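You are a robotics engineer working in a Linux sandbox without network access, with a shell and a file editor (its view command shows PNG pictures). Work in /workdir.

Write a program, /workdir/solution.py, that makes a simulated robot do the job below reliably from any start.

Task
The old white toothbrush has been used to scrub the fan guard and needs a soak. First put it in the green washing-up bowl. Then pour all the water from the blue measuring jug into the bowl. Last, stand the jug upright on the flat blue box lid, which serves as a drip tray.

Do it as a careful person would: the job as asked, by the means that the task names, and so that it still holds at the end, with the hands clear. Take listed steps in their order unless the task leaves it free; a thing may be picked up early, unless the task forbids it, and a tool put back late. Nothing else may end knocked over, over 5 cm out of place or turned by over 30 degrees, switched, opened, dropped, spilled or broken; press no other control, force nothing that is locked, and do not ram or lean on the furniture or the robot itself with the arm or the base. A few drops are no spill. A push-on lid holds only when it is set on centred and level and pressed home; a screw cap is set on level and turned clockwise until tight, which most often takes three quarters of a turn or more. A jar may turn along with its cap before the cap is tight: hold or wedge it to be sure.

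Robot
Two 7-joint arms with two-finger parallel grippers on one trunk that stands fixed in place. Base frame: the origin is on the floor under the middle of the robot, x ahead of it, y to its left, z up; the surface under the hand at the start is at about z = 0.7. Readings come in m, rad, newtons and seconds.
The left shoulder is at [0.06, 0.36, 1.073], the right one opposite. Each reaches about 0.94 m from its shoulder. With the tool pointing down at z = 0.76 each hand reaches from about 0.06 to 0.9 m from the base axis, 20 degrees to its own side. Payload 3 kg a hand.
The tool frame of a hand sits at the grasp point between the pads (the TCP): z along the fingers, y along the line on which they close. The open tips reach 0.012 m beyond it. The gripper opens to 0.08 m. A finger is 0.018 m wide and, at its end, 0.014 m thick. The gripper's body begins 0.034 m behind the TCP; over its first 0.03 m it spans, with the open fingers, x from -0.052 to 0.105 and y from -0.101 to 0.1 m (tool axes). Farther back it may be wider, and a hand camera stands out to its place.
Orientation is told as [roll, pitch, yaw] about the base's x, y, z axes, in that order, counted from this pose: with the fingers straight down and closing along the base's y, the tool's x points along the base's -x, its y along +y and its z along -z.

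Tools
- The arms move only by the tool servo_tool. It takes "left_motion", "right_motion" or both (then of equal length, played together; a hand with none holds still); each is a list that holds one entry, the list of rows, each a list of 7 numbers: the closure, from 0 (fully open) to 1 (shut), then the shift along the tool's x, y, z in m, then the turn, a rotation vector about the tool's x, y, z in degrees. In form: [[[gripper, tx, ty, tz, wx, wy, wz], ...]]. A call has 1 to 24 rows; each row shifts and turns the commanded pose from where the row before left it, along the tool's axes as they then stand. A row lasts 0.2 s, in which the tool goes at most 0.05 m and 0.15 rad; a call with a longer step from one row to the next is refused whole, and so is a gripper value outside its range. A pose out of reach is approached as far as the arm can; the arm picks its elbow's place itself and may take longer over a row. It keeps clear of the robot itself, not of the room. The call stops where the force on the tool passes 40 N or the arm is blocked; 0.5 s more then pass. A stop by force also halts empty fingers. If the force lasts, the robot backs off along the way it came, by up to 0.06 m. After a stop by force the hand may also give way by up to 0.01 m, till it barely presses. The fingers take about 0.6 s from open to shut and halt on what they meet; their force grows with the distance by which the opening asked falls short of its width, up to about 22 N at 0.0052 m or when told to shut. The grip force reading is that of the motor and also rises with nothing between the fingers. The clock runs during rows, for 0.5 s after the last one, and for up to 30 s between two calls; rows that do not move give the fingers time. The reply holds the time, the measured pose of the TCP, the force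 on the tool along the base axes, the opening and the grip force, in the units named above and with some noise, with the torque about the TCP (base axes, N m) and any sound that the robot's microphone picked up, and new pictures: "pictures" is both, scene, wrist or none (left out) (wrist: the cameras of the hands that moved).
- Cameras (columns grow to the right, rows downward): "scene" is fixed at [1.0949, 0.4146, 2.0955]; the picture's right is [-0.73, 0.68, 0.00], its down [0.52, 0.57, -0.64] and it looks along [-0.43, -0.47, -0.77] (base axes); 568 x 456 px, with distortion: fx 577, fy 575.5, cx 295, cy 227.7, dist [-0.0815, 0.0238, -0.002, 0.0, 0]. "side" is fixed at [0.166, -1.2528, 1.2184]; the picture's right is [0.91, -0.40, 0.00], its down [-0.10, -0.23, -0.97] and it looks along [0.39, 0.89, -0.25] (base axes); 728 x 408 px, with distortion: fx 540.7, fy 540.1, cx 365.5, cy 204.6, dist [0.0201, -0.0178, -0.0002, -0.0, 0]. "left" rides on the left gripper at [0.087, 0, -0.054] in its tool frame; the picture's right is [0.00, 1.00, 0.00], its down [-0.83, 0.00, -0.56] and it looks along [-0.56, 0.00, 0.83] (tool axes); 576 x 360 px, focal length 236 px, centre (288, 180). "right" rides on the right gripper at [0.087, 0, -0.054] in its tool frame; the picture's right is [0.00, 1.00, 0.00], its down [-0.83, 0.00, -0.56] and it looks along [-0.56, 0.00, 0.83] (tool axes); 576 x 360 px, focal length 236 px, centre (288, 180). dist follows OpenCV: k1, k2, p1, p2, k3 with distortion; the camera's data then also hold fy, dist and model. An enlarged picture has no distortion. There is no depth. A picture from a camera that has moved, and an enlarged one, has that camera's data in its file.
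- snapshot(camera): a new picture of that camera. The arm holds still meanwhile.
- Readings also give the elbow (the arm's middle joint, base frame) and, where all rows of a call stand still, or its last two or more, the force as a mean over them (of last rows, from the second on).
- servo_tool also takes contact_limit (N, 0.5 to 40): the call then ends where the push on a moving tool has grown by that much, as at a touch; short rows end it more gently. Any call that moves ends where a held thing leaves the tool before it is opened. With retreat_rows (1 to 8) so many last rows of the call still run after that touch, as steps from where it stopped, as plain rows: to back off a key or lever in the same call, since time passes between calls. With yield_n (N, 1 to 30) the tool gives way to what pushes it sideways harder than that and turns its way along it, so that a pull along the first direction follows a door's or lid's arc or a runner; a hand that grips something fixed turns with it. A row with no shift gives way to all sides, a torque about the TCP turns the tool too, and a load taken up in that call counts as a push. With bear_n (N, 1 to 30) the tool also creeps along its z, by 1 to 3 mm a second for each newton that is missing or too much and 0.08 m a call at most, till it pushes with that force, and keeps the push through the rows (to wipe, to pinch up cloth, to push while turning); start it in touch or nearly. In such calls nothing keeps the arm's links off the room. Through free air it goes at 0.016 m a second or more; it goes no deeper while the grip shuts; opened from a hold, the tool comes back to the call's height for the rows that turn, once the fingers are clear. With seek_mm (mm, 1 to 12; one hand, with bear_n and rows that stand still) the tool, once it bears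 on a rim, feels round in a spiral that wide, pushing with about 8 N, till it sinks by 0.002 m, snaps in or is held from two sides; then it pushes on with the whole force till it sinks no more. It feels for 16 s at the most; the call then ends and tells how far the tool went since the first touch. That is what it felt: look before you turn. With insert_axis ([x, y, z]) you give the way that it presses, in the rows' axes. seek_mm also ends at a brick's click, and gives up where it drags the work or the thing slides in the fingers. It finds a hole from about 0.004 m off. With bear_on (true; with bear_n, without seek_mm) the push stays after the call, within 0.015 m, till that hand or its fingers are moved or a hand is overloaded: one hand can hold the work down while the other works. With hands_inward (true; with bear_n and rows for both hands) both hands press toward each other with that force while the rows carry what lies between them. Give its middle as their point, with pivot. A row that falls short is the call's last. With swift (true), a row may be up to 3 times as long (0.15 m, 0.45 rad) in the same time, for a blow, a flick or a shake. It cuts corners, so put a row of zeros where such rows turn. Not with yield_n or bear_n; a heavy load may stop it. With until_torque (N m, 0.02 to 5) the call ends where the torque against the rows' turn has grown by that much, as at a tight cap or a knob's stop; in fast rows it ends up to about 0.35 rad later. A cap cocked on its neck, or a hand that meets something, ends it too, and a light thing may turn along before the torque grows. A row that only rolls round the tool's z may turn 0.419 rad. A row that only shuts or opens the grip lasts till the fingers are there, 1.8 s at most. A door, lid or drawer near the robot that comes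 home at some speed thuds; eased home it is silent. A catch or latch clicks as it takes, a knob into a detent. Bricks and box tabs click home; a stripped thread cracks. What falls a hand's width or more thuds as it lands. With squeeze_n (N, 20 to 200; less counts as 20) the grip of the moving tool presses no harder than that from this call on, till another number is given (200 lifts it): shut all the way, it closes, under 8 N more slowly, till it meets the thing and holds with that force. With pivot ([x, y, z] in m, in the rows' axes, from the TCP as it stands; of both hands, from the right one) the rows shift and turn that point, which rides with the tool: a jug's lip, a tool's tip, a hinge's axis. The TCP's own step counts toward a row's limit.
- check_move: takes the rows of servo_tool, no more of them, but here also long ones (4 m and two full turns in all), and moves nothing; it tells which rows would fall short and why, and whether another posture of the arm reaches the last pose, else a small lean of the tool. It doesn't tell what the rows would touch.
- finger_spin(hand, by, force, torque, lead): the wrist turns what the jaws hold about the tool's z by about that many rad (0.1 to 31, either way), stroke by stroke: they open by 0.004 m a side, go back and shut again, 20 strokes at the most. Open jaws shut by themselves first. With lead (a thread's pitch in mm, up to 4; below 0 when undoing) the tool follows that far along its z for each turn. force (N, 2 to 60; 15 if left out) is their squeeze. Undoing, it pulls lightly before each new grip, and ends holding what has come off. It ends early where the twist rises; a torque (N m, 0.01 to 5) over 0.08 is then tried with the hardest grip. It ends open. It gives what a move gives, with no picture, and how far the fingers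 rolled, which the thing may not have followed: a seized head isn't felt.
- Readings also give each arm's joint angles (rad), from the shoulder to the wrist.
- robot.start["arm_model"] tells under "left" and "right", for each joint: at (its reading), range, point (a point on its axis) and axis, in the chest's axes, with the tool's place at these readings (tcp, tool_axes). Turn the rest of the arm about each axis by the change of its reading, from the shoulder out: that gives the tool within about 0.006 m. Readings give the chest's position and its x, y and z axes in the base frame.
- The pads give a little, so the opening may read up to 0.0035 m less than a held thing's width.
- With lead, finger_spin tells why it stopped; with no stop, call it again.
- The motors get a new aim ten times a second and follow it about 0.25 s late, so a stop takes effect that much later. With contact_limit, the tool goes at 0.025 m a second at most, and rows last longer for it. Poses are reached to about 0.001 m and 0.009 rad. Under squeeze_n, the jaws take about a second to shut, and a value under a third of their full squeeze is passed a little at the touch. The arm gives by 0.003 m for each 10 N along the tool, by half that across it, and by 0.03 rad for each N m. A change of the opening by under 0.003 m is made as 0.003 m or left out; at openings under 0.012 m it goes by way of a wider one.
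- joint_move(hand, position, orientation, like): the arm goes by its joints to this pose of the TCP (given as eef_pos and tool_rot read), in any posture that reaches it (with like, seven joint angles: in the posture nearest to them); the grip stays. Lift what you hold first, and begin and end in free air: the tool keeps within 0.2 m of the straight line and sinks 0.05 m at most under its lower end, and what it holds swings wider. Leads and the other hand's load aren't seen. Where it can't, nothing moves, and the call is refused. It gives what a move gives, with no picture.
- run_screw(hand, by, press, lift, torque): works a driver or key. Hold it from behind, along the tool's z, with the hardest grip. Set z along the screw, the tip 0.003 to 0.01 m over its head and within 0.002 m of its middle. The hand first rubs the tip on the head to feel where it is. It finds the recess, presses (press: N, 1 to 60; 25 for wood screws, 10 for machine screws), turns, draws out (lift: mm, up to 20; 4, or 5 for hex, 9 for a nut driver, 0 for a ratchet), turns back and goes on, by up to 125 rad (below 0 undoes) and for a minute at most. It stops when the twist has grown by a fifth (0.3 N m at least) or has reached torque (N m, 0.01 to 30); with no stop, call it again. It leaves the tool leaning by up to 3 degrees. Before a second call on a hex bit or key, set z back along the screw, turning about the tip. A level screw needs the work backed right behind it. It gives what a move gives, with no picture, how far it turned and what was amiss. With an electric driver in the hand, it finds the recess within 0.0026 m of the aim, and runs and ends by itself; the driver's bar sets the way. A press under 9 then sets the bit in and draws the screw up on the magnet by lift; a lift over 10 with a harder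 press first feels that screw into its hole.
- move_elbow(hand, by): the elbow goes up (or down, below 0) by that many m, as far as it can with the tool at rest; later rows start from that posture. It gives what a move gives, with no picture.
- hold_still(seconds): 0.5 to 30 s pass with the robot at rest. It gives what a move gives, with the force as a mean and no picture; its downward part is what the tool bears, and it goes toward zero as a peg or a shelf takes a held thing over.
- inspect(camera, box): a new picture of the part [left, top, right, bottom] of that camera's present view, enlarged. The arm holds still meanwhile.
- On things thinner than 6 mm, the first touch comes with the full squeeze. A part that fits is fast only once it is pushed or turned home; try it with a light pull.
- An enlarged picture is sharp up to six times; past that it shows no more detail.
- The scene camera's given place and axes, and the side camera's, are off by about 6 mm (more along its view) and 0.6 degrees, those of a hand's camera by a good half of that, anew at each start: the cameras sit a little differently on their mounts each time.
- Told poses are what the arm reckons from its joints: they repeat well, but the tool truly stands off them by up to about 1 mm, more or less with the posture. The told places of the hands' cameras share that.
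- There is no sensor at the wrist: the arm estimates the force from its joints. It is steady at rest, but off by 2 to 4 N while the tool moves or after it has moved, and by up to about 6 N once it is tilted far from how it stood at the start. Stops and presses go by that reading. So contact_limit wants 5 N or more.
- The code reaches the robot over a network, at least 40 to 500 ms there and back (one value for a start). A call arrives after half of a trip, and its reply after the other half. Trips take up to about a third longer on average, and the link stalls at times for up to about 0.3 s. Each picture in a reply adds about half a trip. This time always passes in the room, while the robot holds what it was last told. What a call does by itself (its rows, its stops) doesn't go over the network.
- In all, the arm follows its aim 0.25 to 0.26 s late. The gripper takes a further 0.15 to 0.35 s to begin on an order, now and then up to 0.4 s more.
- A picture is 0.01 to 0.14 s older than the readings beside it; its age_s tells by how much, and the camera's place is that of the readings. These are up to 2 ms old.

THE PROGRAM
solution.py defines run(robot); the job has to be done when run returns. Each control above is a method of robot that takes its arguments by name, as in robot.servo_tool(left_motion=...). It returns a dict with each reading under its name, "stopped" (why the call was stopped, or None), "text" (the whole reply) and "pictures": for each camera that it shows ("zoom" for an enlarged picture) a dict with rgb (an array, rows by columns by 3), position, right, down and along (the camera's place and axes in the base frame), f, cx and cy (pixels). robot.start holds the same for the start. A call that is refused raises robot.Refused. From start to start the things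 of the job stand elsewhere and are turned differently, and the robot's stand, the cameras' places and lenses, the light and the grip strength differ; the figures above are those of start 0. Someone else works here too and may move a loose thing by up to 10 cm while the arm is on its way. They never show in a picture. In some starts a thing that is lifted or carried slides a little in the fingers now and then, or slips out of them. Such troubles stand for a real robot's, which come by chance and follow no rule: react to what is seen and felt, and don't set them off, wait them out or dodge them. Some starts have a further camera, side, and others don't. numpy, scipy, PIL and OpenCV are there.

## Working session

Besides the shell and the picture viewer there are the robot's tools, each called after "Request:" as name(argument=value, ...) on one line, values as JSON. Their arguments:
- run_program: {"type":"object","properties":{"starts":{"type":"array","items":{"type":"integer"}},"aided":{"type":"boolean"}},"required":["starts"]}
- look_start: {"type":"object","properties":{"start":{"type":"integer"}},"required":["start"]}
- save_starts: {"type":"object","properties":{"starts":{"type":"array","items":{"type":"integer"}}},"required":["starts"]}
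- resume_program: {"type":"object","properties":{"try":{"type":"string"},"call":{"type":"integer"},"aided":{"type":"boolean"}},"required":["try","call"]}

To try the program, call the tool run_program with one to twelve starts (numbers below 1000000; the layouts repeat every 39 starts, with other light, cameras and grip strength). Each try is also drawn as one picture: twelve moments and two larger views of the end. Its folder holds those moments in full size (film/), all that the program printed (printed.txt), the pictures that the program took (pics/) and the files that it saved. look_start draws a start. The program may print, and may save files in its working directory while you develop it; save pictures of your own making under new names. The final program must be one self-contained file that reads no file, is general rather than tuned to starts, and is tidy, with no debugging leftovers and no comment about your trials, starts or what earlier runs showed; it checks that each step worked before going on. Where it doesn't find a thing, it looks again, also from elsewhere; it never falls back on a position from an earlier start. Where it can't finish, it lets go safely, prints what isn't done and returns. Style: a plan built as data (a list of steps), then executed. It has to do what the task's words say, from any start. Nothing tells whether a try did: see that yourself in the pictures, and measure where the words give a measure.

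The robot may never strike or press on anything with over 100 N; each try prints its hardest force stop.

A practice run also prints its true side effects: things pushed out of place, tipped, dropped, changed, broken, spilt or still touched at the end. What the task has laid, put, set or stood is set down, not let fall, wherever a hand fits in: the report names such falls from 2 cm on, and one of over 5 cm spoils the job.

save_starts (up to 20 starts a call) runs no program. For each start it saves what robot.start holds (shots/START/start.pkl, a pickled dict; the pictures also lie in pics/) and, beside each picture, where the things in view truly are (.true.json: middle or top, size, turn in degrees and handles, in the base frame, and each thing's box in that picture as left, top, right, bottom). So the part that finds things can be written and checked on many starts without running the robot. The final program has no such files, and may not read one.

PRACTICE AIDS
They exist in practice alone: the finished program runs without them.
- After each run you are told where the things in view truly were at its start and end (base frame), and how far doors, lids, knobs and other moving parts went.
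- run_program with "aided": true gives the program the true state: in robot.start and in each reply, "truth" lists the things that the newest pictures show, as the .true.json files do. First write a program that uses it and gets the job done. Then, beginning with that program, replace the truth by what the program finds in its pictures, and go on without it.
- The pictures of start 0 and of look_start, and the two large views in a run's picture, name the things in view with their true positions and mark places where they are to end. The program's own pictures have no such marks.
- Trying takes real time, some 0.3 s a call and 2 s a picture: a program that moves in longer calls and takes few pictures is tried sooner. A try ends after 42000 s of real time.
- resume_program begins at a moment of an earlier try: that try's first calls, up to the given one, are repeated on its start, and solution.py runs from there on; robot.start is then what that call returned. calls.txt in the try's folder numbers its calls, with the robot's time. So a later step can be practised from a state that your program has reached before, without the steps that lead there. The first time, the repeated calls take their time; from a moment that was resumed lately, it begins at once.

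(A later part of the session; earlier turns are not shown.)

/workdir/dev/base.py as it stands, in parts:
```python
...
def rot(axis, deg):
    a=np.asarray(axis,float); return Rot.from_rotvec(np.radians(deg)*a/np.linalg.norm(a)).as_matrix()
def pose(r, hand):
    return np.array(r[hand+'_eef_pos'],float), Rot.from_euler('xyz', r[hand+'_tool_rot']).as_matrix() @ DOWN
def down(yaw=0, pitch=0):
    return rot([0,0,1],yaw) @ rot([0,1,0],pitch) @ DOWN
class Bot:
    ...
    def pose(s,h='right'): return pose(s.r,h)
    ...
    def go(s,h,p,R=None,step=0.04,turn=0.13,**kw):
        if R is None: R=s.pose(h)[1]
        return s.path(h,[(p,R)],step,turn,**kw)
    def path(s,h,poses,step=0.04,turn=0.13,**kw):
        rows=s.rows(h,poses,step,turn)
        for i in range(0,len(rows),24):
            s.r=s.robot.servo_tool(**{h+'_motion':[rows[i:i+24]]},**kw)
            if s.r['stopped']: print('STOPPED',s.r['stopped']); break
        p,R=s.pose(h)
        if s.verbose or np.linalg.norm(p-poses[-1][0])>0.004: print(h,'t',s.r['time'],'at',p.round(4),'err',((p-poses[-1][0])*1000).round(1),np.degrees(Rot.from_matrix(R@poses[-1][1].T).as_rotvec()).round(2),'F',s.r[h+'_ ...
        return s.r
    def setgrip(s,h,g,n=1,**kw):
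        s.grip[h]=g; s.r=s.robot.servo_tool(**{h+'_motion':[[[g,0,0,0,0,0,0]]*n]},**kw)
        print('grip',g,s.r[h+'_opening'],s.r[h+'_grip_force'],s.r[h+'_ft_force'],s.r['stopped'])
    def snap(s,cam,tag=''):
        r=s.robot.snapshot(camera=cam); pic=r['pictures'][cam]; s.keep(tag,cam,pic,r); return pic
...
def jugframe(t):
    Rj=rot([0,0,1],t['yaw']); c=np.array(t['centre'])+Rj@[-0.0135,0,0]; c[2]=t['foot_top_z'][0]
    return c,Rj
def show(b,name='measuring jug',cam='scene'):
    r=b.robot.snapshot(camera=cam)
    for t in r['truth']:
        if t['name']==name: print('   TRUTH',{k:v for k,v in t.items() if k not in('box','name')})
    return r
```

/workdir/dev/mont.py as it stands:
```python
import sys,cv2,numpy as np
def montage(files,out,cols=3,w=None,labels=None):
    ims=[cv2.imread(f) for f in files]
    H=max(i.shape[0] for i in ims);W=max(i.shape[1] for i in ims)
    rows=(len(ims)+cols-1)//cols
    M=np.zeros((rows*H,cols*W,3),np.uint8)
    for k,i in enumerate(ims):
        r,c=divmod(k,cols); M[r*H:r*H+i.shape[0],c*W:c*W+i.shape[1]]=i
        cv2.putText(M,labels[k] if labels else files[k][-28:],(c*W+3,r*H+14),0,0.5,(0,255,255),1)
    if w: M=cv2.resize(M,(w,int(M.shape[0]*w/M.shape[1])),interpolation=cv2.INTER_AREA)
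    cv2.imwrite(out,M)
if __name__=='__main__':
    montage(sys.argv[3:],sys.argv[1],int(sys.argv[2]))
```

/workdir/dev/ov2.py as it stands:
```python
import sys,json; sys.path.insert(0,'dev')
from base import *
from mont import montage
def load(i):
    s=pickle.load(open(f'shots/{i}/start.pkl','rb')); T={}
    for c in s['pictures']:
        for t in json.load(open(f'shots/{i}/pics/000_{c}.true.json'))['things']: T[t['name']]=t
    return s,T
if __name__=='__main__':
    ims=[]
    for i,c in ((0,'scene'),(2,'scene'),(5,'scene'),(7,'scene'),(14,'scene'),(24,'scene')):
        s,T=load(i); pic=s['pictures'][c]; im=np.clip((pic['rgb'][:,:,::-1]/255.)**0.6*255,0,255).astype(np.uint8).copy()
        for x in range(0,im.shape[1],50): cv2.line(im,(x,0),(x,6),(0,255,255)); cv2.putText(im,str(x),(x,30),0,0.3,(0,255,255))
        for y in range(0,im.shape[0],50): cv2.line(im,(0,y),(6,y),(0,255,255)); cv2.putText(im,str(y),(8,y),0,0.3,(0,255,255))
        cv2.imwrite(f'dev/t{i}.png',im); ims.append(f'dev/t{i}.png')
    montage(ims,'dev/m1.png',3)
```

View /workdir/dev/m1.png

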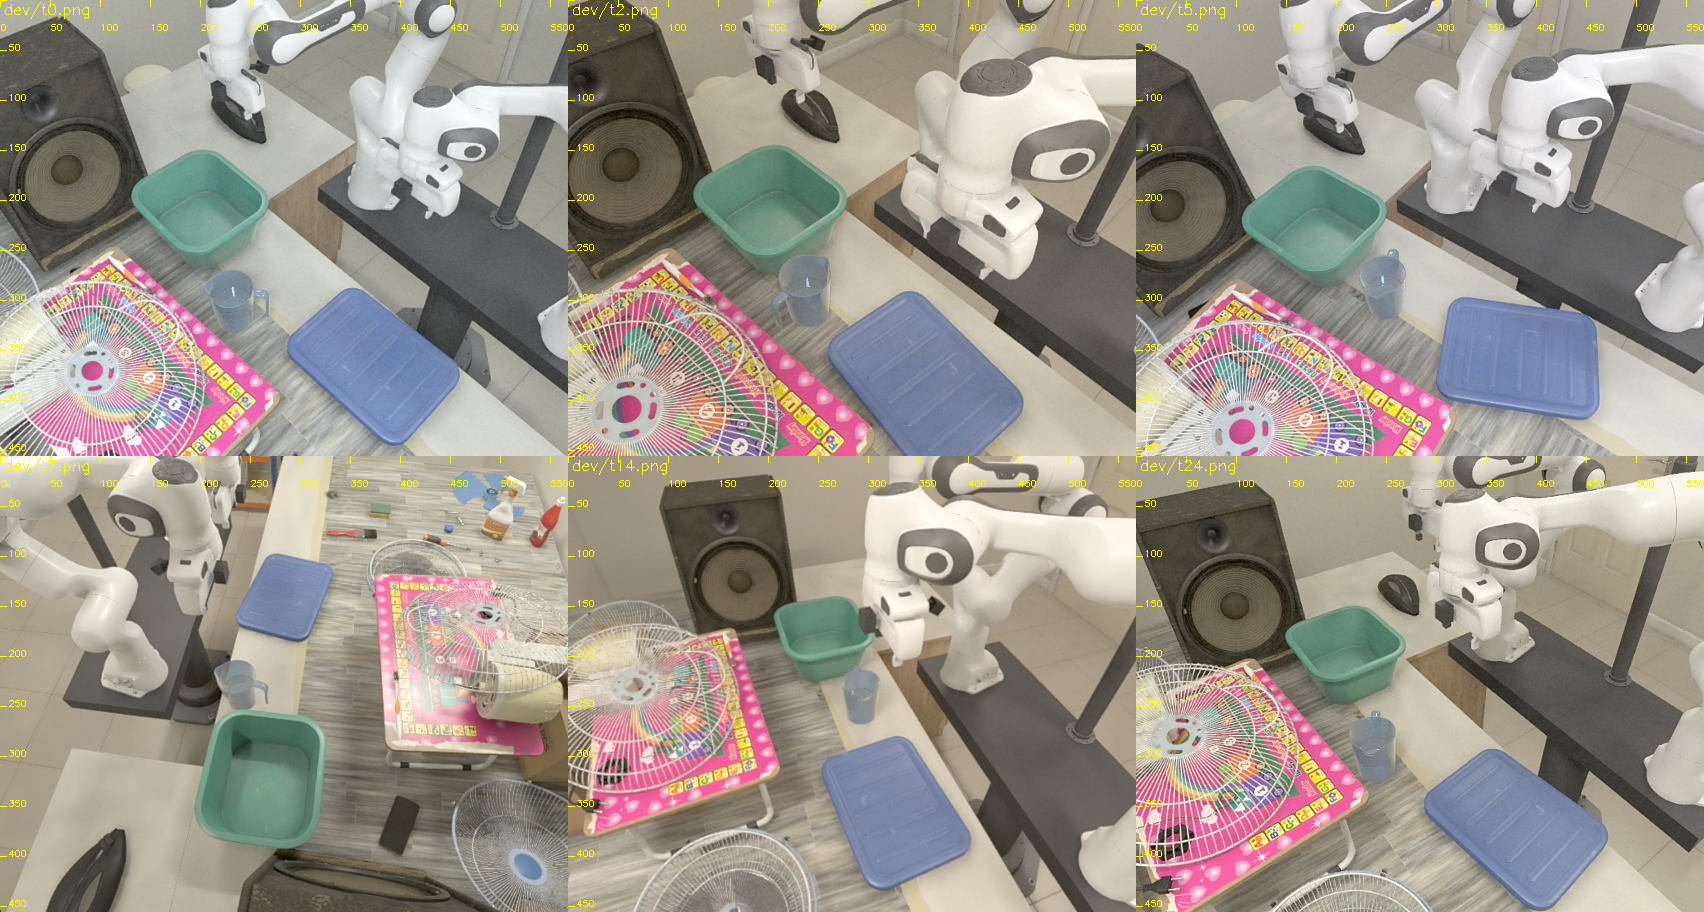

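```bash
cd /workdir; cat >> dev/base.py <<'E'
def rays(pic,uv):
    uv=np.asarray(uv,float)
    x=(uv[...,0]-pic['cx'])/pic['f']; y=(uv[...,1]-pic['cy'])/pic.get('fy',pic['f'])
    if pic.get('dist') is not None:
        k1,k2,p1,p2,k3=pic['dist']; x0,y0=x,y
        for _ in range(8):
            r2=x*x+y*y; g=1+k1*r2+k2*r2**2+k3*r2**3
            x,y=(x0-2*p1*x*y-p2*(r2+2*x*x))/g,(y0-p1*(r2+2*y*y)-2*p2*x*y)/g
    return x[...,None]*pic['right']+y[...,None]*pic['down']+pic['along']
def onplane(pic,uv,z):
    d=rays(pic,uv); return pic['position']+d*((z-pic['position'][2])/d[...,2])[...,None]
E
cat > dev/t.py <<'E'
import sys; sys.path.insert(0,'dev')
from ov2 import *
def tri(obs):
    A=np.zeros((3,3));b=np.zeros(3)
    for i,c,uv in obs:
        s,T=load(i); pic=s['pictures'][c]; d=rays(pic,uv); d/=np.linalg.norm(d)
        o=pic['position']-np.r_[np.array(T['old toothbrush']['centre'][:2])-[0.848,-0.442],0]
        M=np.eye(3)-np.outer(d,d); A+=M;b+=M@o
    return np.linalg.solve(A,b).round(3)
def pl(i,c,uv,z):
    s,T=load(i); return (onplane(s['pictures'][c],uv,z)-np.r_[np.array(T['old toothbrush']['centre'][:2])-[0.848,-0.442],0]).round(3)
print('in start0 frame')
print('bottom',pl(14,'scene',(123,177),.7),pl(0,'scene',(43,270),.7),pl(7,'scene',(277,396),.7),pl(7,'scene',(455,420),.7))
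print('top corner',tri([(14,'scene',(214,30)),(0,'scene',(103,55)),(24,'scene',(135,45)),(0,'side',(638,42))]))
print('table corners',pl(7,'scene',(385,294),.95),pl(7,'scene',(375,118),.95),pl(7,'scene',(545,298),.95))
E
python3 dev/t.py
cat > dev/kin.py <<'E'
import numpy as np, pickle
from scipy.spatial.transform import Rotation as Rot
class Arm:
    def __init__(s,m,chest):
        s.at=np.array(m['at']); s.lim=np.array(m['range']); s.pt=np.array(m['point'])+chest; s.ax=np.array(m['axis']); s.ax/=np.linalg.norm(s.ax,axis=1)[:,None]
        s.tcp=np.array(m['tcp'])+chest; s.R=np.array(m['tool_axes']).T
    def fk(s,q):
        R=np.eye(3); t=np.zeros(3); P=[];A=[]
        for i in range(7):
            P.append(R@s.pt[i]+t); A.append(R@s.ax[i])
            Q=Rot.from_rotvec(s.ax[i]*(q[i]-s.at[i])).as_matrix()
            t=t+R@(s.pt[i]-Q@s.pt[i]); R=R@Q
        return R@s.tcp+t,R@s.R,np.array(P),np.array(A)
    def ik(s,p,R,q,it=40,null=0.1):
        q=np.array(q,float); mid=s.lim.mean(1); half=(s.lim[:,1]-s.lim[:,0])/2
        for _ in range(it):
            x,Q,P,A=s.fk(q); e=np.r_[p-x,0.3*Rot.from_matrix(R@Q.T).as_rotvec()]
            J=np.r_[np.cross(A,x-P).T,0.3*A.T]; Ji=J.T@np.linalg.inv(J@J.T+1e-4*np.eye(6))
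            u=(q-mid)/half
            dq=Ji@e+(np.eye(7)-Ji@J)@(-null*u**5)
            dq*=min(1,0.3/np.abs(dq).max()); q=np.clip(q+dq,s.lim[:,0],s.lim[:,1])
        return q,np.linalg.norm(e)
def arm(i=0,h='right'):
    s=pickle.load(open(f'/workdir/shots/{i}/start.pkl','rb')); return Arm(s['arm_model'][h],np.array(s['chest position']))
E
cat > dev/t.py <<'E'
import sys; sys.path.insert(0,'dev')
from base import *; from kin import *
a=arm()
print(a.fk([2.409, 0.445, -2.615, 2.672, -2.033, -0.572, 1.737])[0], '0.4318 -0.2888  1.0275')
for p in ([0.85,-0.47,0.964],[0.85,-0.52,0.964],[0.85,-0.52,1.05],[0.9,-0.52,0.964]):
  for lean in (0,5,10,15):
    R=rot([0,1,0],-lean)@down(95)
    q,e=a.ik(np.array(p),R,[-0.18, 0.464, 0.086, 1.225, -0.038, 1.457, -1.6],100); print(p,lean,round(e,4),q.round(2))
E
python3 dev/t.py
```

```text
in start0 frame
bottom [ 1.023 -0.953  0.7  ] [ 0.983 -0.82   0.7  ] [ 0.585 -0.809  0.7  ] [ 1.072 -0.813  0.7  ]
top corner [ 0.573 -0.897  1.234]
table corners [ 0.824 -0.57   0.95 ] [0.783 0.019 0.95 ] [ 1.222 -0.534  0.95 ]
[ 0.43154122 -0.28899877  1.02764059] 0.4318 -0.2888  1.0275
[0.85, -0.47, 0.964] 0 0.0001 [-0.16  1.08  0.07  0.65 -0.06  1.41 -1.78]
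[0.85, -0.47, 0.964] 5 0.0 [-0.19  0.92  0.09  0.96 -0.07  1.18 -1.77]
[0.85, -0.47, 0.964] 10 0.0 [-0.21  0.83  0.1   1.13 -0.06  1.   -1.78]
[0.85, -0.47, 0.964] 15 0.0 [-0.22  0.78  0.11  1.27 -0.05  0.84 -1.78]
[0.85, -0.52, 0.964] 0 0.0061 [-0.2   1.22  0.    0.4  -0.    1.52 -1.86]
[0.85, -0.52, 0.964] 5 0.0 [-0.24  0.98  0.08  0.85 -0.05  1.23 -1.84]
[0.85, -0.52, 0.964] 10 0.0 [-0.26  0.88  0.09  1.05 -0.04  1.04 -1.85]
[0.85, -0.52, 0.964] 15 0.0 [-0.28  0.81  0.11  1.2  -0.03  0.87 -1.86]
[0.85, -0.52, 1.05] 0 0.0217 [-0.2   0.97  0.01  0.63 -0.01  1.52 -1.86]
[0.85, -0.52, 1.05] 5 0.0027 [-0.21  1.09  0.02  0.43 -0.    1.53 -1.86]
[0.85, -0.52, 1.05] 10 0.0 [-0.25  0.85  0.09  0.88 -0.04  1.24 -1.85]
[0.85, -0.52, 1.05] 15 0.0 [-0.28  0.75  0.11  1.08 -0.02  1.05 -1.86]
[0.9, -0.52, 0.964] 0 0.0499 [-0.19  1.07  0.    0.69 -0.    1.36 -1.85]
[0.9, -0.52, 0.964] 5 0.032 [-0.2   1.05  0.02  0.73  0.    1.24 -1.85]
[0.9, -0.52, 0.964] 10 0.0164 [-0.2   1.36  0.03  0.19  0.    1.39 -1.85]
[0.9, -0.52, 0.964] 15 0.0012 [-0.21  1.21  0.06  0.49 -0.    1.19 -1.86]
```

```bash
cd /workdir; cat > dev/t.py <<'E'
import sys; sys.path.insert(0,'dev')
from base import *; from kin import *
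a=arm()
LIP=np.array([-0.073,0,0.145]); G=np.array([0.071,0,0.128])
for bowl in ([0.41,-0.55],[0.52,-0.68]):
 for side in (1,-1):
  for az in (60,75,90,105,120,135):
    Rg=down(180 if side==1 else 0)  # tool in jug frame; side 1: camera outside
    yaw=(az+180+(180 if side==1 else 0)+119)%360-119
    q=np.array([-0.4,0,-0.1,2.2,0,1.0,-0.5-np.radians(yaw)]); out=[];mm=9
    for th in range(0,116,5):
        Rj=rot([0,0,1],az+180)@rot([0,1,0],-th)
        low=min((Rj@(np.array([-0.052,0,0])-LIP))[2],0)
        L=np.r_[bowl,0.875-low]
        p=L+Rj@(G-LIP); q,e=a.ik(p,Rj@Rg,q,60 if th==0 else 10)
        m=np.minimum(q-a.lim[:,0],a.lim[:,1]-q); mm=min(mm,m.min())
        if th in(0,115): out.append(str(q.round(1))+' %.3f'%e)
    print(bowl,side,az,'margin %.2f'%mm,*out,'elbow',a.fk(q)[2][3].round(2))
E
python3 dev/t.py
```

```text
[0.41, -0.55] 1 60 margin 0.45 [-0.6 -0.3 -0.3  2.6 -0.1  0.9 -1.8] 0.000 [-0.3  0.5  0.4  2.2 -1.2  2.4 -0.4] 0.000 elbow [ 0.29 -0.39  1.31]
[0.41, -0.55] 1 75 margin 0.39 [-0.5 -0.2 -0.3  2.5 -0.1  0.9 -2.1] 0.000 [-0.3  0.4  0.5  2.4 -1.4  2.3 -0.3] 0.000 elbow [ 0.26 -0.39  1.33]
[0.41, -0.55] 1 90 margin 0.29 [-0.5 -0.1 -0.2  2.4 -0.   0.9 -2.3] 0.000 [-0.4  0.3  0.7  2.6 -1.5  2.2 -0.3] 0.000 elbow [ 0.23 -0.39  1.35]
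[0.41, -0.55] 1 105 margin 0.16 [-0.5 -0.  -0.2  2.3 -0.   0.9 -2.5] 0.000 [-0.6  0.2  0.8  2.8 -1.7  2.2 -0.2] 0.000 elbow [ 0.2  -0.38  1.37]
[0.41, -0.55] 1 120 margin 0.01 [-0.5  0.  -0.2  2.2  0.   0.9 -2.7] 0.000 [-0.7  0.1  0.9  3.  -2.   2.1 -0.1] 0.000 elbow [ 0.17 -0.37  1.38]
[0.41, -0.55] 1 135 margin 0.00 [-0.5  0.  -0.1  2.2  0.   0.9 -2.9] 0.000 [-0.7 -0.   0.7  3.  -2.3  2.   0. ] 0.070 elbow [ 0.13 -0.35  1.39]
[0.41, -0.55] -1 60 margin 0.00 [ 0.8 -1.7 -1.2  2.4 -1.4  1.9 -3.6] 0.132 [ 2.3 -0.9 -2.1  2.2 -1.4  2.9 -3.3] 0.000 elbow [ 0.29 -0.53  1.23]
[0.41, -0.55] -1 75 margin 0.07 [-0.6 -0.2 -0.2  2.5 -0.   0.9  1.1] 0.000 [-1.4 -1.7  1.9  2.6 -0.3  1.   2. ] 0.000 elbow [ 0.1  -0.04  1.02]
[0.41, -0.55] -1 90 margin 0.00 [-0.5 -0.1 -0.2  2.4 -0.   0.9  0.8] 0.000 [-1.2 -1.7  2.   2.8 -0.2  0.8  2. ] 0.005 elbow [ 0.03 -0.04  0.99]
[0.41, -0.55] -1 105 margin 0.00 [-0.5 -0.  -0.2  2.3 -0.   0.9  0.6] 0.000 [ 0.   0.2  0.2  2.8 -1.7  2.   2.1] 0.267 elbow [ 0.19 -0.34  1.37]
[0.41, -0.55] -1 120 margin 0.00 [-0.5  0.  -0.2  2.2  0.   0.9  0.4] 0.000 [ 1.5 -0.8 -1.9  3.  -2.9  2.6  2.1] 0.127 elbow [ 0.13 -0.61  1.27]
[0.41, -0.55] -1 135 margin 0.00 [-0.4  0.  -0.1  2.2  0.   0.9  0.2] 0.000 [ 0.6 -0.7 -1.3  3.  -2.9  2.   2.1] 0.262 elbow [-0.03 -0.53  1.34]
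[0.52, -0.68] 1 60 margin 0.96 [-0.6  0.2 -0.3  2.   0.1  0.9 -1.9] 0.000 [ 0.1  0.7 -0.3  1.9 -1.4  2.  -0.7] 0.000 elbow [ 0.33 -0.35  1.26]
[0.52, -0.68] 1 75 margin 0.85 [-0.6  0.3 -0.2  1.9  0.1  1.  -2.2] 0.000 [ 0.2  0.6 -0.3  2.1 -1.6  1.9 -0.5] 0.000 elbow [ 0.3  -0.34  1.29]
[0.52, -0.68] 1 90 margin 0.70 [-0.6  0.4 -0.2  1.7  0.1  1.  -2.4] 0.000 [ 0.2  0.5 -0.3  2.3 -1.8  1.8 -0.4] 0.000 elbow [ 0.27 -0.35  1.32]
[0.52, -0.68] 1 105 margin 0.53 [-0.6  0.5 -0.1  1.6  0.1  1.1 -2.6] 0.000 [ 0.1  0.4 -0.3  2.5 -2.   1.8 -0.2] 0.000 elbow [ 0.24 -0.36  1.34]
[0.52, -0.68] 1 120 margin 0.38 [-0.7  0.5 -0.   1.5  0.   1.1 -2.8] 0.000 [ 0.   0.3 -0.3  2.7 -2.4  1.8 -0.1] 0.000 elbow [ 0.22 -0.38  1.36]
[0.52, -0.68] 1 135 margin 0.00 [-0.7  0.5  0.1  1.5 -0.1  1.1 -3. ] 0.000 [-0.5  0.2  0.   2.8 -2.8  1.8 -0.1] 0.000 elbow [ 0.19 -0.43  1.37]
[0.52, -0.68] -1 60 margin 0.00 [-2.1  1.2  1.7  1.9 -1.2  1.5 -3.6] 0.214 [-0.4  0.7  0.3  1.9 -1.6  2.3 -3.6] 0.045 elbow [ 0.32 -0.44  1.26]
[0.52, -0.68] -1 75 margin 0.00 [-0.5  0.3 -0.3  1.9  0.1  1.   0.9] 0.000 [ 1.1  1.7 -1.4  2.2 -0.4  0.9  2.1] 0.002 elbow [ 0.27 -0.11  1.01]
[0.52, -0.68] -1 90 margin 0.00 [-0.6  0.4 -0.3  1.7  0.1  1.   0.7] 0.000 [-0.2  0.4  0.1  2.3 -1.9  2.   2.1] 0.196 elbow [ 0.27 -0.39  1.32]
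[0.52, -0.68] -1 105 margin 0.00 [-0.6  0.5 -0.2  1.6  0.1  1.1  0.5] 0.000 [-0.9  0.4  0.7  2.5 -2.3  2.1  2.1] 0.198 elbow [ 0.22 -0.48  1.33]
[0.52, -0.68] -1 120 margin 0.00 [-0.5  0.5 -0.2  1.5  0.1  1.1  0.3] 0.000 [-1.7  0.7  1.2  2.7 -2.9  2.1  2.1] 0.156 elbow [ 0.11 -0.6   1.29]
[0.52, -0.68] -1 135 margin 0.00 [-0.5  0.5 -0.2  1.5  0.1  1.1  0.1] 0.000 [ 1.   1.7 -1.   2.6  1.1 -0.6  1.4] 0.168 elbow [ 0.29 -0.15  0.98]
```

```bash
cd /workdir; python3 - <<'E'
import sys; sys.path.insert(0,'dev')
from ov2 import *
L=[]
for i in range(39):
    s,T=load(i); L.append((T['measuring jug']['centre'],T['measuring jug']['yaw'],T['washing up bowl']['centre'],T['box lid']['centre'],T['old toothbrush']['centre'],T['washing up bowl']['yaw'],T['box lid']['yaw']))
open('dev/lay.py','w').write('LAY='+repr(L)+'\n')
E
cat > dev/e4.py <<'E'
def longrows(p,R,poses):
    out=[]
    for q,Q in poses:
        out.append([0.,*map(float,R.T@(q-p)),*map(float,np.degrees(Rot.from_matrix(R.T@Q).as_rotvec()))]); p,R=q,Q
    return out
def run(robot):
    b=Bot(robot)
    b.go('left',[0.35,0.35,1.25],down(0))
    b.go('right',[0.48,-0.36,1.08],down(45))
    p0,R0=b.pose()
    for i,(jc,jy,bw,lid,tb,_,_) in enumerate(LAY):
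        c,Rj=jugframe(dict(centre=jc,yaw=jy,foot_top_z=[0.7])); g=c+Rj@[0.071,0,0.128]
        res=[]
        for side in (180,0):
            yaw=(jy+side+135)%360-135
            poses=[((p0+g)/2+[0,0,0.08],down((45+yaw)/2)),(g+[0,0,0.1],down(yaw)),(g,down(yaw)),(g+[0,0,0.18],down(yaw))]
            r=robot.check_move(right_motion=[longrows(p0,R0,poses)])
            res.append((yaw,r['text'][-150:] if 'short' in r['text'] and 'would fall short: row' in r['text'] else 'ok'))
        print(i,g.round(2),jy,res)
    print(r['text'])
E
cat dev/base.py dev/lay.py dev/e4.py > solution.py
```

```text
(no output)
```

Request:
run_program(starts=[0])

```text
start 0: the program ran to its end; ended at 15 s after 80 calls; force stops 0; side effects: none; picture: runs/006_start0/film.png
truly, at the start (base frame, m): old toothbrush middle [0.848, -0.442, 0.963], turned -85.0 degrees; washing up bowl middle [0.52, -0.63, 0.775], turned -90.0 degrees; measuring jug middle [0.643, -0.306, 0.772], turned 131.0 degrees; box lid middle [0.477, 0.035, 0.712], turned 92.0 degrees
truly, at the end (base frame, m): old toothbrush middle [0.848, -0.442, 0.963], turned -85.0 degrees; washing up bowl middle [0.52, -0.63, 0.775], turned -90.0 degrees; measuring jug middle [0.643, -0.306, 0.772], turned 131.0 degrees; box lid middle [0.477, 0.035, 0.712], turned 92.0 degrees
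0.36  0.83] 4.0 [(184.0, 'ok'), (4.0, 'ok')]
3 [ 0.57 -0.37  0.83] -94.0 [(86.0, 'ok'), (-94.0, 'ok')]
4 [ 0.6  -0.26  0.83] -21.0 [(159.0, 'ok'), (-21.0, 'ok')]
5 [ 0.4  -0.32  0.83] -160.0 [(20.0, 'ok'), (200.0, 'ok')]
6 [ 0.55 -0.26  0.83] -164.0 [(16.0, 'ok'), (196.0, 'ok')]
7 [ 0.46 -0.41  0.83] -12.0 [(168.0, 'ok'), (-12.0, 'ok')]
8 [ 0.47 -0.17  0.83] 57.0 [(-123.0, 'ok'), (57.0, 'ok')]
9 [ 0.57 -0.36  0.83] -175.0 [(5.0, 'ok'), (185.0, 'ok')]
10 [ 0.52 -0.26  0.83] 98.0 [(-82.0, 'ok'), (98.0, 'ok')]
11 [ 0.6  -0.26  0.83] 92.0 [(-88.0, 'ok'), (92.0, 'ok')]
12 [ 0.52 -0.28  0.83] 36.0 [(216.0, 'ok'), (36.0, 'ok')]
13 [ 0.71 -0.26  0.83] -45.0 [(135.0, 'ok'), (-45.0, 'ok')]
14 [ 0.43 -0.41  0.83] -100.0 [(80.0, 'ok'), (-100.0, 'ok')]
15 [ 0.4  -0.4   0.83] -164.0 [(16.0, 'ok'), (196.0, 'ok')]
16 [ 0.47 -0.4   0.83] 167.0 [(-13.0, 'ok'), (167.0, 'ok')]
17 [ 0.64 -0.35  0.83] 10.0 [(190.0, 'ok'), (10.0, 'ok')]
18 [ 0.47 -0.2   0.83] 14.0 [(194.0, 'ok'), (14.0, 'ok')]
19 [ 0.47 -0.2   0.83] 20.0 [(200.0, 'ok'), (20.0, 'ok')]
20 [ 0.67 -0.33  0.83] 1.0 [(181.0, 'ok'), (1.0, 'ok')]
21 [ 0.29 -0.31  0.83] 161.0 [(-19.0, 'hort: row 2, 3, 4 (row 2: joint 4 at its end (1 is at the shoulder); short by 0.012 m and 0.052 rad; another posture of the arm reaches the last pose)'), (161.0, "fall short: row 2, 3, 4 (row 2: the arm would meet the robot's body; short by 0.012 m and 0.087 rad; another posture of the arm reaches the last pose)")]
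22 [ 0.67 -0.36  0.83] -146.0 [(34.0, 'ok'), (214.0, 'ok')]
23 [ 0.57 -0.34  0.83] -100.0 [(80.0, 'ok'), (-100.0, 'ok')]
24 [ 0.61 -0.22  0.83] -124.0 [(56.0, 'ok'), (-124.0, 'ok')]
25 [ 0.53 -0.15  0.83] 128.0 [(-52.0, 'ok'), (128.0, 'ok')]
26 [ 0.36 -0.25  0.83] -173.0 [(7.0, 'ok'), (187.0, 'ok')]
27 [ 0.47 -0.35  0.83] -152.0 [(28.0, 'ok'), (208.0, 'ok')]
28 [ 0.59 -0.35  0.83] -142.0 [(38.0, 'ok'), (218.0, 'ok')]
29 [ 0.54 -0.43  0.83] -75.0 [(105.0, 'ok'), (-75.0, 'ok')]
30 [ 0.36 -0.38  0.83] -102.0 [(78.0, 'ok'), (-102.0, 'ok')]
31 [ 0.69 -0.33  0.83] -55.0 [(125.0, 'ok'), (-55.0, 'ok')]
32 [ 0.34 -0.29  0.83] 159.0 [(-21.0, 'ok'), (159.0, 'ok')]
33 [ 0.42 -0.39  0.83] -78.0 [(102.0, 'ok'), (-78.0, 'ok')]
34 [ 0.62 -0.37  0.83] -63.0 [(117.0, 'ok'), (-63.0, 'ok')]
35 [ 0.63 -0.42  0.83] -104.0 [(76.0, 'ok'), (-104.0, 'ok')]
36 [ 0.59 -0.39  0.83] -97.0 [(83.0, 'ok'), (-97.0, 'ok')]
37 [ 0.52 -0.28  0.83] 110.0 [(-70.0, 'ok'), (110.0, 'ok')]
38 [ 0.65 -0.31  0.83] -13.0 [(167.0, 'ok'), (-13.0, 'ok')]
every row is in reach
```

```bash
cd /workdir; D=$(ls -d runs/* | tail -1); grep -v "'ok'), (.*'ok')\]" $D/printed.txt | cut -c1-330
```

```text
21 [ 0.29 -0.31  0.83] 161.0 [(-19.0, 'hort: row 2, 3, 4 (row 2: joint 4 at its end (1 is at the shoulder); short by 0.012 m and 0.052 rad; another posture of the arm reaches the last pose)'), (161.0, "fall short: row 2, 3, 4 (row 2: the arm would meet the robot's body; short by 0.012 m and 0.087 rad; another posture of the arm 
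every row is in reach
```

```bash
cd /workdir; cat > dev/e5.py <<'E'
LIP=np.array([-0.073,0,0.145]); G=np.array([0.071,0,0.128])
def T(b,name):
    for cam in ('scene','right','left'):
        r=b.robot.snapshot(camera=cam)
        for t in r['truth']:
            if t['name']==name:
                print('   TRUTH',round(r['time']),{k:v for k,v in t.items() if k not in('box','size','handles')}); return t
def run(robot):
    b=Bot(robot)
    b.go('left',[0.35,0.30,1.25],down(0))
    t=T(b,'old toothbrush'); u=rot([0,0,1],t['yaw'])[:,0]
    lean=6 if t['centre'][0]>0.82 else 0
    b.grip['right']=0.58
    R=rot([0,1,0],-lean)@down(t['yaw']+180)
    g=np.array(t['centre'])+u*0.028; g[2]=0.966
    b.go('right',g+[-0.08,0,0.12],R)
    t=T(b,'old toothbrush'); u=rot([0,0,1],t['yaw'])[:,0]; R=rot([0,1,0],-lean)@down(t['yaw']+180); g=np.array(t['centre'])+u*0.028; g[2]=0.966
    b.go('right',g+[-0.005,0,0.04],R,step=0.02); b.snap('right','above')
    b.verbose=True
    r=b.go('right',g+[0,0,-0.012],R,step=0.005,contact_limit=6); print(r['text'])
    p=b.pose()[0]; b.go('right',p+[0,0,0.002],R); b.snap('right','at'); b.snap('side')
    b.setgrip('right',1,2); b.snap('right','closed')
    b.go('right',p+[-0.01,0,0.05],R,step=0.01); T(b,'old toothbrush'); b.snap('right','lifted')
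    w=T(b,'washing up bowl'); wc=np.array(w['centre']); yaw=(w['yaw']-45)%90+45
    b.path('right',[(p+[-0.12,0,0.08],R),(np.r_[wc[:2],1.0],down(yaw))],step=0.03)
    w=T(b,'washing up bowl'); wc=np.array(w['centre']); yaw=(w['yaw']-45)%90+45
    T(b,'old toothbrush');R=down(yaw); q=np.r_[wc[:2],0.75]-R[:,0]*0.015
    b.go('right',q+[0,0,0.2],R,step=0.02); b.snap('right','bowl')
    b.go('right',q,R,step=0.02); b.snap('right','bowl')
    b.go('right',q-[0,0,0.05],R,step=0.005,contact_limit=6); T(b,'old toothbrush')
    b.setgrip('right',0.58,3); T(b,'old toothbrush')
    b.go('right',q+[0,0,0.28],R,step=0.03); b.snap('right','bowl')
    t=T(b,'measuring jug'); c,Rj=jugframe(t); R=down(t['yaw']-180); g=c+Rj@G
    b.go('right',g+[0,0,0.12],R)
    for k in range(3):
        t=T(b,'measuring jug'); c,Rj=jugframe(t); R=down(t['yaw']-180); g=c+Rj@G
        b.go('right',g+[0,0,0.06],R); b.go('right',g,R,step=0.015)
        b.setgrip('right',1,2)
        r=b.go('right',g+[0,0,0.19],R,step=0.01); T(b,'measuring jug')
        if r['right_opening']>0.01: break
        b.setgrip('right',0.58,3); b.go('right',g+[0,0,0.12],R)
    w=T(b,'washing up bowl'); wc=np.array(w['centre'])
    az=80
    def pp(th):
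        Rj=rot([0,0,1],az+180)@rot([0,1,0],-th)
        low=min((Rj@(np.array([-0.052,0,0])-LIP))[2],0)
        L=np.r_[wc[:2],0.885-low]+rot([0,0,1],az)[:,0]*np.interp(th,[0,45],[0.05,-0.01])
        return L+Rj@(G-LIP),Rj@down(180)
    b.go('right',*pp(0),step=0.015,turn=0.08); T(b,'measuring jug')
    for th in range(0,120,15):
        r=b.path('right',[pp(a) for a in np.arange(th+2.5,th+15.1,2.5)])
        print(th+15,[l for l in r['text'].split('\n') if 'sound' in l or 'hear' in l])
        T(b,'measuring jug'); b.snap('right','pour')
    b.r=robot.hold_still(seconds=3); print(b.r['text']); b.snap('right','pour')
    b.path('right',[pp(a) for a in np.arange(115,-1,-5)]); T(b,'measuring jug'); b.snap('right','back')
    l=T(b,'box lid'); Rj=rot([0,0,1],az+180-60); q=np.r_[l['centre'][:2],0.723]+Rj@G; R=Rj@down(180)
    b.go('right',np.r_[q[:2],1.03],R,step=0.03)
    l=T(b,'box lid'); q=np.r_[l['centre'][:2],0.723]+Rj@G
    b.go('right',q+[0,0,0.03],R,step=0.02); T(b,'measuring jug'); b.snap('right','lid')
    b.go('right',q-[0,0,0.01],R,step=0.004,contact_limit=6); T(b,'measuring jug')
    b.setgrip('right',0.5,4); T(b,'measuring jug')
    b.go('right',q+Rj@[0.005,0,0.2],R,step=0.02)
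E
cat dev/base.py dev/e5.py > solution.py
```

```text
(no output)
```

Request:
run_program(starts=[6], aided=true)

```text
start 6: the program crashed; ended at 3 s after 2 calls; force stops 0; side effects: none; picture: runs/007_start6/film.png
truly, at the start (base frame, m): old toothbrush middle [0.748, -0.391, 0.963], turned -85.0 degrees; washing up bowl middle [0.405, -0.557, 0.775], turned 176.0 degrees; measuring jug middle [0.604, -0.241, 0.772], turned -164.0 degrees; box lid middle [0.429, 0.105, 0.712], turned -92.0 degrees
truly, at the end (base frame, m): old toothbrush middle [0.748, -0.391, 0.963], turned -85.0 degrees; washing up bowl middle [0.405, -0.557, 0.775], turned 176.0 degrees; measuring jug middle [0.604, -0.241, 0.772], turned -164.0 degrees; box lid middle [0.429, 0.105, 0.712], turned -92.0 degrees
Traceback (most recent call last):
  File "solution.py", line 86, in run
    t=T(b,'old toothbrush'); u=rot([0,0,1],t['yaw'])[:,0]
  File "solution.py", line 82, in T
    print('   TRUTH',round(r['time']),{k:v for k,v in t.items() if k not in('box','size','handles')}); return t
                           ~^^^^^^^^
KeyError: 'time'
```

```bash
cd /workdir; D=$(ls -d runs/* | tail -1); grep -v "^left_\|^chest\|^right_\|^time" $D/printed.txt | sed 's/err \[[^]]*\] \[[^]]*\]//; s/q \[.*//' | cut -c1-170
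```

```text
Traceback (most recent call last):
  File "solution.py", line 86, in run
    t=T(b,'old toothbrush'); u=rot([0,0,1],t['yaw'])[:,0]
  File "solution.py", line 82, in T
    print('   TRUTH',round(r['time']),{k:v for k,v in t.items() if k not in('box','size','handles')}); return t
                           ~^^^^^^^^
KeyError: 'time'
```

```bash
cd /workdir; sed -i "s/round(r\['time'\])/round(b.r['time'])/" dev/e5.py; cat dev/base.py dev/e5.py > solution.py
```

```text
(no output)
```

Request:
run_program(starts=[6], aided=true)

```text
start 6: the program ran to its end; ended at 98 s after 82 calls; force stops 0; side effects: toothbrush was dropped, not set down; old toothbrush was let fall 5 cm into its place; picture: runs/008_start6/film.png
truly, at the start (base frame, m): old toothbrush middle [0.748, -0.391, 0.963], turned -85.0 degrees; washing up bowl middle [0.405, -0.557, 0.775], turned 176.0 degrees; measuring jug middle [0.604, -0.241, 0.772], turned -164.0 degrees; box lid middle [0.429, 0.105, 0.712], turned -92.0 degrees
truly, at the end (base frame, m): old toothbrush middle [0.721, -0.4, 0.956], turned -89.0 degrees; washing up bowl middle [0.405, -0.557, 0.775], turned 176.0 degrees; measuring jug middle [0.411, 0.097, 0.792], turned -160.0 degrees; box lid middle [0.429, 0.105, 0.712], turned -92.0 degrees; fifth rim clip of the small front guard middle [0.705, 0.146, 0.779], turned to 70.0 degrees (shut 0.0, open 70.0)
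truly, parts that move: motor shaft turns from 0 (shut) to 360 (open) degrees: 0 at the start, 0 to 0 on the way, 0 at the end; right leg of the lap table turns from 0 (shut) to 97 (open) degrees: -0 at the start, -0 to -0 on the way, -0 at the end; fifth rim clip of the small front guard turns from 0 (shut) to 70 (open) degrees: 70 at the start, 70 to 70 on the way, 70 at the end
9
left_grip_force: 0.0
left_joint angles: [0.531, -0.827, -0.195, 2.313, -0.145, 1.646, 0.387]
left_elbow: [-0.0849, 0.4643, 1.3469]
right_eef_pos: [0.4133, -0.5104, 1.0182]
right_tool_rot: [3.136, 1.051, -1.749]
right_ft_force: [-0.5, 3.7, -0.5]
right_mean force: [-0.46, 3.73, -0.45]
right_moment: [0.13, -0.04, -0.04]
right_opening: 0.022
right_grip_force: 44.1
right_joint angles: [-0.307, 0.426, 0.494, 2.494, -1.442, 2.342, -0.274]
right_elbow: [0.259, -0.3819, 1.3311]
chest position: [0.0001, 0.0001, 1.073]
chest axes: [[1.0, 0.0, 0.0], [0.0, 1.0, 0.0], [0.0, 0.0, 1.0]]
right t 82.2 at [ 0.3889 -0.65    1.0136] err [ 0.2 -0.4  0.6] [-0.19 -0.08  0.1 ] F [-0.9, -0.5, -1.2] M [0.07, -0.07, -0.09] open 0.022 44.4 q [-0.367, -0.271, -0.351, 2.51, -0.122, 0.888, -2.026]
   TRUTH 82 {'name': 'measuring jug', 'centre': [0.395, -0.613, 0.942], 'yaw': -100.0, 'tilt': 17, 'foot_top_z': [0.847, 1.036]}
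   TRUTH 82 {'name': 'box lid', 'centre': [0.429, 0.105, 0.712], 'yaw': -92.0, 'tilt': 0, 'foot_top_z': [0.7, 0.723]}
right t 89.3 at [0.3632 0.0811 1.0319] err [0.9 0.4 1.9] [0.24 0.33 0.17] F [-0.8, -1.7, -2.1] M [0.07, -0.02, -0.25] open 0.022 43.9 q [-0.223, 0.012, 1.192, 2.168, -0.005, 0.969, 0.62]
   TRUTH 89 {'name': 'box lid', 'centre': [0.429, 0.105, 0.712], 'yaw': -92.0, 'tilt': 0, 'foot_top_z': [0.7, 0.723]}
right t 91.8 at [0.3625 0.0797 0.88  ] err [ 0.2 -1.  -1. ] [-0.1  -0.22 -0.  ] F [-0.4, -0.5, -0.5] M [0.01, 0.05, 0.06] open 0.022 43.6 q [0.054, 0.424, 0.901, 2.257, -0.545, 0.686, 0.998]
   TRUTH 92 {'name': 'measuring jug', 'centre': [0.399, 0.092, 0.808], 'yaw': -160.0, 'tilt': 16, 'foot_top_z': [0.714, 0.903]}
STOPPED stopped in row 3 (right hand): the force on the tool changed by as much as was asked; the commanded pose now lies on the row's line, as far along as the tool got
right t 93.5 at [0.3626 0.0799 0.8781] err [ 0.3 -0.8 37.1] [-0.06 -0.33 -0.  ] F [-1.0, -0.1, -0.7] M [-0.08, 0.04, -0.01] open 0.022 44.2 q [0.061, 0.428, 0.894, 2.255, -0.55, 0.682, 1.002]
   TRUTH 94 {'name': 'measuring jug', 'centre': [0.399, 0.092, 0.807], 'yaw': -160.0, 'tilt': 16, 'foot_top_z': [0.712, 0.901]}
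grip 0.5 0.04 0.1 [-0.7, -0.2, -0.2] None
   TRUTH 96 {'name': 'measuring jug', 'centre': [0.411, 0.097, 0.792], 'yaw': -160.0, 'tilt': 0, 'foot_top_z': [0.719, 0.864]}
right t 98.4 at [0.3584 0.079  1.051 ] err [ 0.8 -0.  -0. ] [-0.2   0.05 -0.12] F [-0.4, 1.7, -0.6] M [-0.21, -0.02, 0.04] open 0.04 0.2 q [-0.197, -0.068, 1.157, 2.154, 0.073, 1.019, 0.574]
```

```bash
cd /workdir; D=$(ls -d runs/* | tail -1); grep -v "^left_\|^chest\|^right_\|^time" $D/printed.txt | sed 's/err \[[^]]*\] \[[^]]*\]//; s/q \[.*//' | cut -c1-150 | head -60
```

```text
   TRUTH 3 {'name': 'old toothbrush', 'centre': [0.748, -0.391, 0.963], 'yaw': -85.0, 'tilt': 0, 'foot_top_z': [0.95, 0.977]}
   TRUTH 6 {'name': 'old toothbrush', 'centre': [0.748, -0.391, 0.963], 'yaw': -85.0, 'tilt': 0, 'foot_top_z': [0.95, 0.977]}
STOPPED stopped in row 11 (right hand): the force on the tool changed by as much as was asked; the commanded pose now lies on the row's line, as far a
right t 11.7 at [ 0.7499 -0.4189  0.962 ]  F [-0.1, 2.4, 0.6] M [-0.14, 0.08, 0.05] open 0.0331 0.0 
right joints allow a turn about the tool's z of: [4.189, -2.094]
stopped in row 11 (right hand): the force on the tool changed by as much as was asked; the commanded pose now lies on the row's line, as far along as 
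right t 12.5 at [ 0.7501 -0.4189  0.9642]  F [-1.1, 2.6, -0.9] M [-0.13, -0.02, -0.04] open 0.0331 0.0 
grip 1 0.0115 44.1 [-1.2, 2.6, -0.9] None
right t 16.4 at [ 0.74   -0.4189  1.0116]  F [0.3, 0.8, -0.5] M [-0.07, 0.08, 0.0] open 0.0122 0.1 
   TRUTH 16 {'name': 'old toothbrush', 'centre': [0.735, -0.4, 0.968], 'yaw': -89.0, 'tilt': 34, 'foot_top_z': [0.949, 0.987]}
   TRUTH 16 {'name': 'washing up bowl', 'centre': [0.405, -0.557, 0.775], 'yaw': 176.0, 'tilt': 0, 'foot_top_z': [0.7, 0.85]}
STOPPED stopped in row 1 (right hand): the held thing left the tool; the commanded pose is now the measured one
right t 17.9 at [ 0.7324 -0.4182  1.0127]  F [1.7, 0.3, -0.1] M [-0.04, 0.31, 0.07] open 0.0 32.0 
   TRUTH 18 {'name': 'washing up bowl', 'centre': [0.405, -0.557, 0.775], 'yaw': 176.0, 'tilt': 0, 'foot_top_z': [0.7, 0.85]}
   TRUTH 18 {'name': 'old toothbrush', 'centre': [0.721, -0.4, 0.956], 'yaw': -89.0, 'tilt': 90, 'foot_top_z': [0.95, 0.962]}
right t 22.7 at [ 0.4056 -0.543   0.9499]  F [1.1, 0.7, -0.6] M [0.18, 0.13, -0.05] open 0.0 32.0 
right t 25.7 at [ 0.4054 -0.5412  0.75  ]  F [-1.2, -0.2, 1.9] M [0.09, -0.09, -0.11] open 0.0 32.8 
STOPPED stopped in row 9 (right hand): the force on the tool changed by as much as was asked; the commanded pose now lies on the row's line, as far al
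right t 28.5 at [ 0.4065 -0.5423  0.7162]  F [-1.5, 0.2, 0.5] M [-0.08, -0.05, 0.13] open 0.0 32.0 
   TRUTH 28 {'name': 'old toothbrush', 'centre': [0.721, -0.4, 0.956], 'yaw': -89.0, 'tilt': 90, 'foot_top_z': [0.95, 0.962]}
grip 0.58 0.0338 0.0 [-1.6, 0.9, -0.1] None
   TRUTH 30 {'name': 'old toothbrush', 'centre': [0.721, -0.4, 0.956], 'yaw': -89.0, 'tilt': 90, 'foot_top_z': [0.95, 0.962]}
right t 33.5 at [ 0.4058 -0.5416  1.0297]  F [-1.1, -0.8, -2.1] M [-0.06, -0.01, -0.09] open 0.0338 0.1 
   TRUTH 34 {'name': 'measuring jug', 'centre': [0.604, -0.241, 0.772], 'yaw': -164.0, 'tilt': 0, 'foot_top_z': [0.7, 0.845]}
right t 36.6 at [ 0.5473 -0.2569  0.9486]  F [-1.8, -0.1, -0.6] M [0.08, -0.19, -0.04] open 0.0338 0.0 
   TRUTH 37 {'name': 'measuring jug', 'centre': [0.604, -0.241, 0.772], 'yaw': -164.0, 'tilt': 0, 'foot_top_z': [0.7, 0.845]}
right t 38.0 at [ 0.549  -0.2571  0.8881]  F [-1.5, 1.2, 0.7] M [-0.06, -0.11, -0.07] open 0.0338 0.0 
right t 39.6 at [ 0.5494 -0.2566  0.8285]  F [-2.5, 0.6, -0.2] M [-0.11, -0.32, 0.0] open 0.0338 0.1 
grip 1 0.022 43.3 [-2.9, 0.5, 0.1] None
right t 45.4 at [ 0.5485 -0.2569  1.0177]  F [-1.1, 0.1, -8.1] M [0.06, 0.04, -0.07] open 0.022 43.9 
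   TRUTH 45 {'name': 'measuring jug', 'centre': [0.586, -0.247, 0.946], 'yaw': -164.0, 'tilt': 17, 'foot_top_z': [0.852, 1.041]}
   TRUTH 45 {'name': 'washing up bowl', 'centre': [0.405, -0.557, 0.775], 'yaw': 176.0, 'tilt': 0, 'foot_top_z': [0.7, 0.85]}
right t 53.1 at [ 0.389  -0.6497  1.0132]  F [-0.4, 0.6, -6.5] M [-0.27, 0.28, -0.09] open 0.022 43.5 
   TRUTH 53 {'name': 'measuring jug', 'centre': [0.395, -0.613, 0.941], 'yaw': -100.0, 'tilt': 17, 'foot_top_z': [0.847, 1.035]}
right t 55.2 at [ 0.3854 -0.668   1.04  ]  F [0.1, 1.9, -8.3] M [-0.33, 0.28, -0.24] open 0.022 44.1 
15 []
   TRUTH 55 {'name': 'measuring jug', 'centre': [0.389, -0.651, 0.961], 'yaw': -100.0, 'tilt': 32, 'foot_top_z': [0.853, 1.068]}
right t 57.6 at [ 0.3833 -0.6786  1.0577]  F [-1.4, 1.5, -8.6] M [-0.28, 0.12, -0.22] open 0.022 44.4 
30 []
   TRUTH 58 {'name': 'measuring jug', 'centre': [0.383, -0.682, 0.976], 'yaw': -100.0, 'tilt': 46, 'foot_top_z': [0.863, 1.09]}
right t 60.0 at [ 0.3843 -0.6789  1.0625]  F [-2.4, 3.4, -7.4] M [-0.35, -0.25, 0.02] open 0.022 44.4 
45 []
   TRUTH 60 {'name': 'measuring jug', 'centre': [0.38, -0.703, 0.985], 'yaw': -100.0, 'tilt': 62, 'foot_top_z': [0.875, 1.096]}
right t 62.4 at [ 0.3879 -0.6523  1.0553]  F [-0.8, 2.1, -4.2] M [-0.05, -0.02, -0.21] open 0.022 43.6 
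60 []
   TRUTH 62 {'name': 'measuring jug', 'centre': [0.381, -0.695, 0.987], 'yaw': -100.0, 'tilt': 77, 'foot_top_z': [0.886, 1.088]}
right t 64.8 at [ 0.3939 -0.6197  1.0376]  F [-1.9, 1.4, -2.3] M [-0.21, -0.03, 0.22] open 0.022 43.5 
75 []
   TRUTH 65 {'name': 'measuring jug', 'centre': [0.384, -0.679, 0.983], 'yaw': 81.0, 'tilt': 92, 'foot_top_z': [0.894, 1.072]}
right t 67.1 at [ 0.3997 -0.5839  1.0281]  F [-3.0, 3.1, -2.3] M [-0.23, -0.1, 0.17] open 0.022 44.8 
90 []
   TRUTH 67 {'name': 'measuring jug', 'centre': [0.387, -0.655, 0.99], 'yaw': 78.0, 'tilt': 107, 'foot_top_z': [0.886, 1.095]}
right t 69.6 at [ 0.4068 -0.546   1.0285]  F [-2.0, 2.6, -2.8] M [-0.23, 0.16, -0.01] open 0.022 43.8 
105 []
   TRUTH 70 {'name': 'measuring jug', 'centre': [0.393, -0.624, 1.011], 'yaw': 80.0, 'tilt': 122, 'foot_top_z': [0.899, 1.123]}
right t 72.2 at [ 0.4135 -0.5102  1.0181]  F [-0.6, 3.6, -0.3] M [0.12, -0.03, -0.01] open 0.022 43.7 
120 []
   TRUTH 72 {'name': 'measuring jug', 'centre': [0.4, -0.59, 1.021], 'yaw': 80.0, 'tilt': 136, 'foot_top_z': [0.909, 1.134]}
right t 82.2 at [ 0.3889 -0.65    1.0136]  F [-0.9, -0.5, -1.2] M [0.07, -0.07, -0.09] open 0.022 44.4 
   TRUTH 82 {'name': 'measuring jug', 'centre': [0.395, -0.613, 0.942], 'yaw': -100.0, 'tilt': 17, 'foot_top_z': [0.847, 1.036]}
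```

```bash
cd /workdir; D=$(ls -d runs/* | tail -1); python3 dev/mont.py dev/m1.png 4 $(ls $D/k*.pkl >/dev/null; python3 - $D <<'E'
import sys,glob,pickle,cv2
for k,f in enumerate(sorted(glob.glob(sys.argv[1]+'/k*.pkl'))):
    if k in (0,1,3,4,5,6,8,9,10,11,12,13,14,16,17,18):
        o='/tmp/'+f.split('/')[-1][:-4]+'.png'; cv2.imwrite(o,cv2.resize(pickle.load(open(f,'rb'))['pic']['rgb'][:,:,::-1],(448,280),interpolation=cv2.INTER_AREA)); print(o)
E
)
```

```text
(no output)
```

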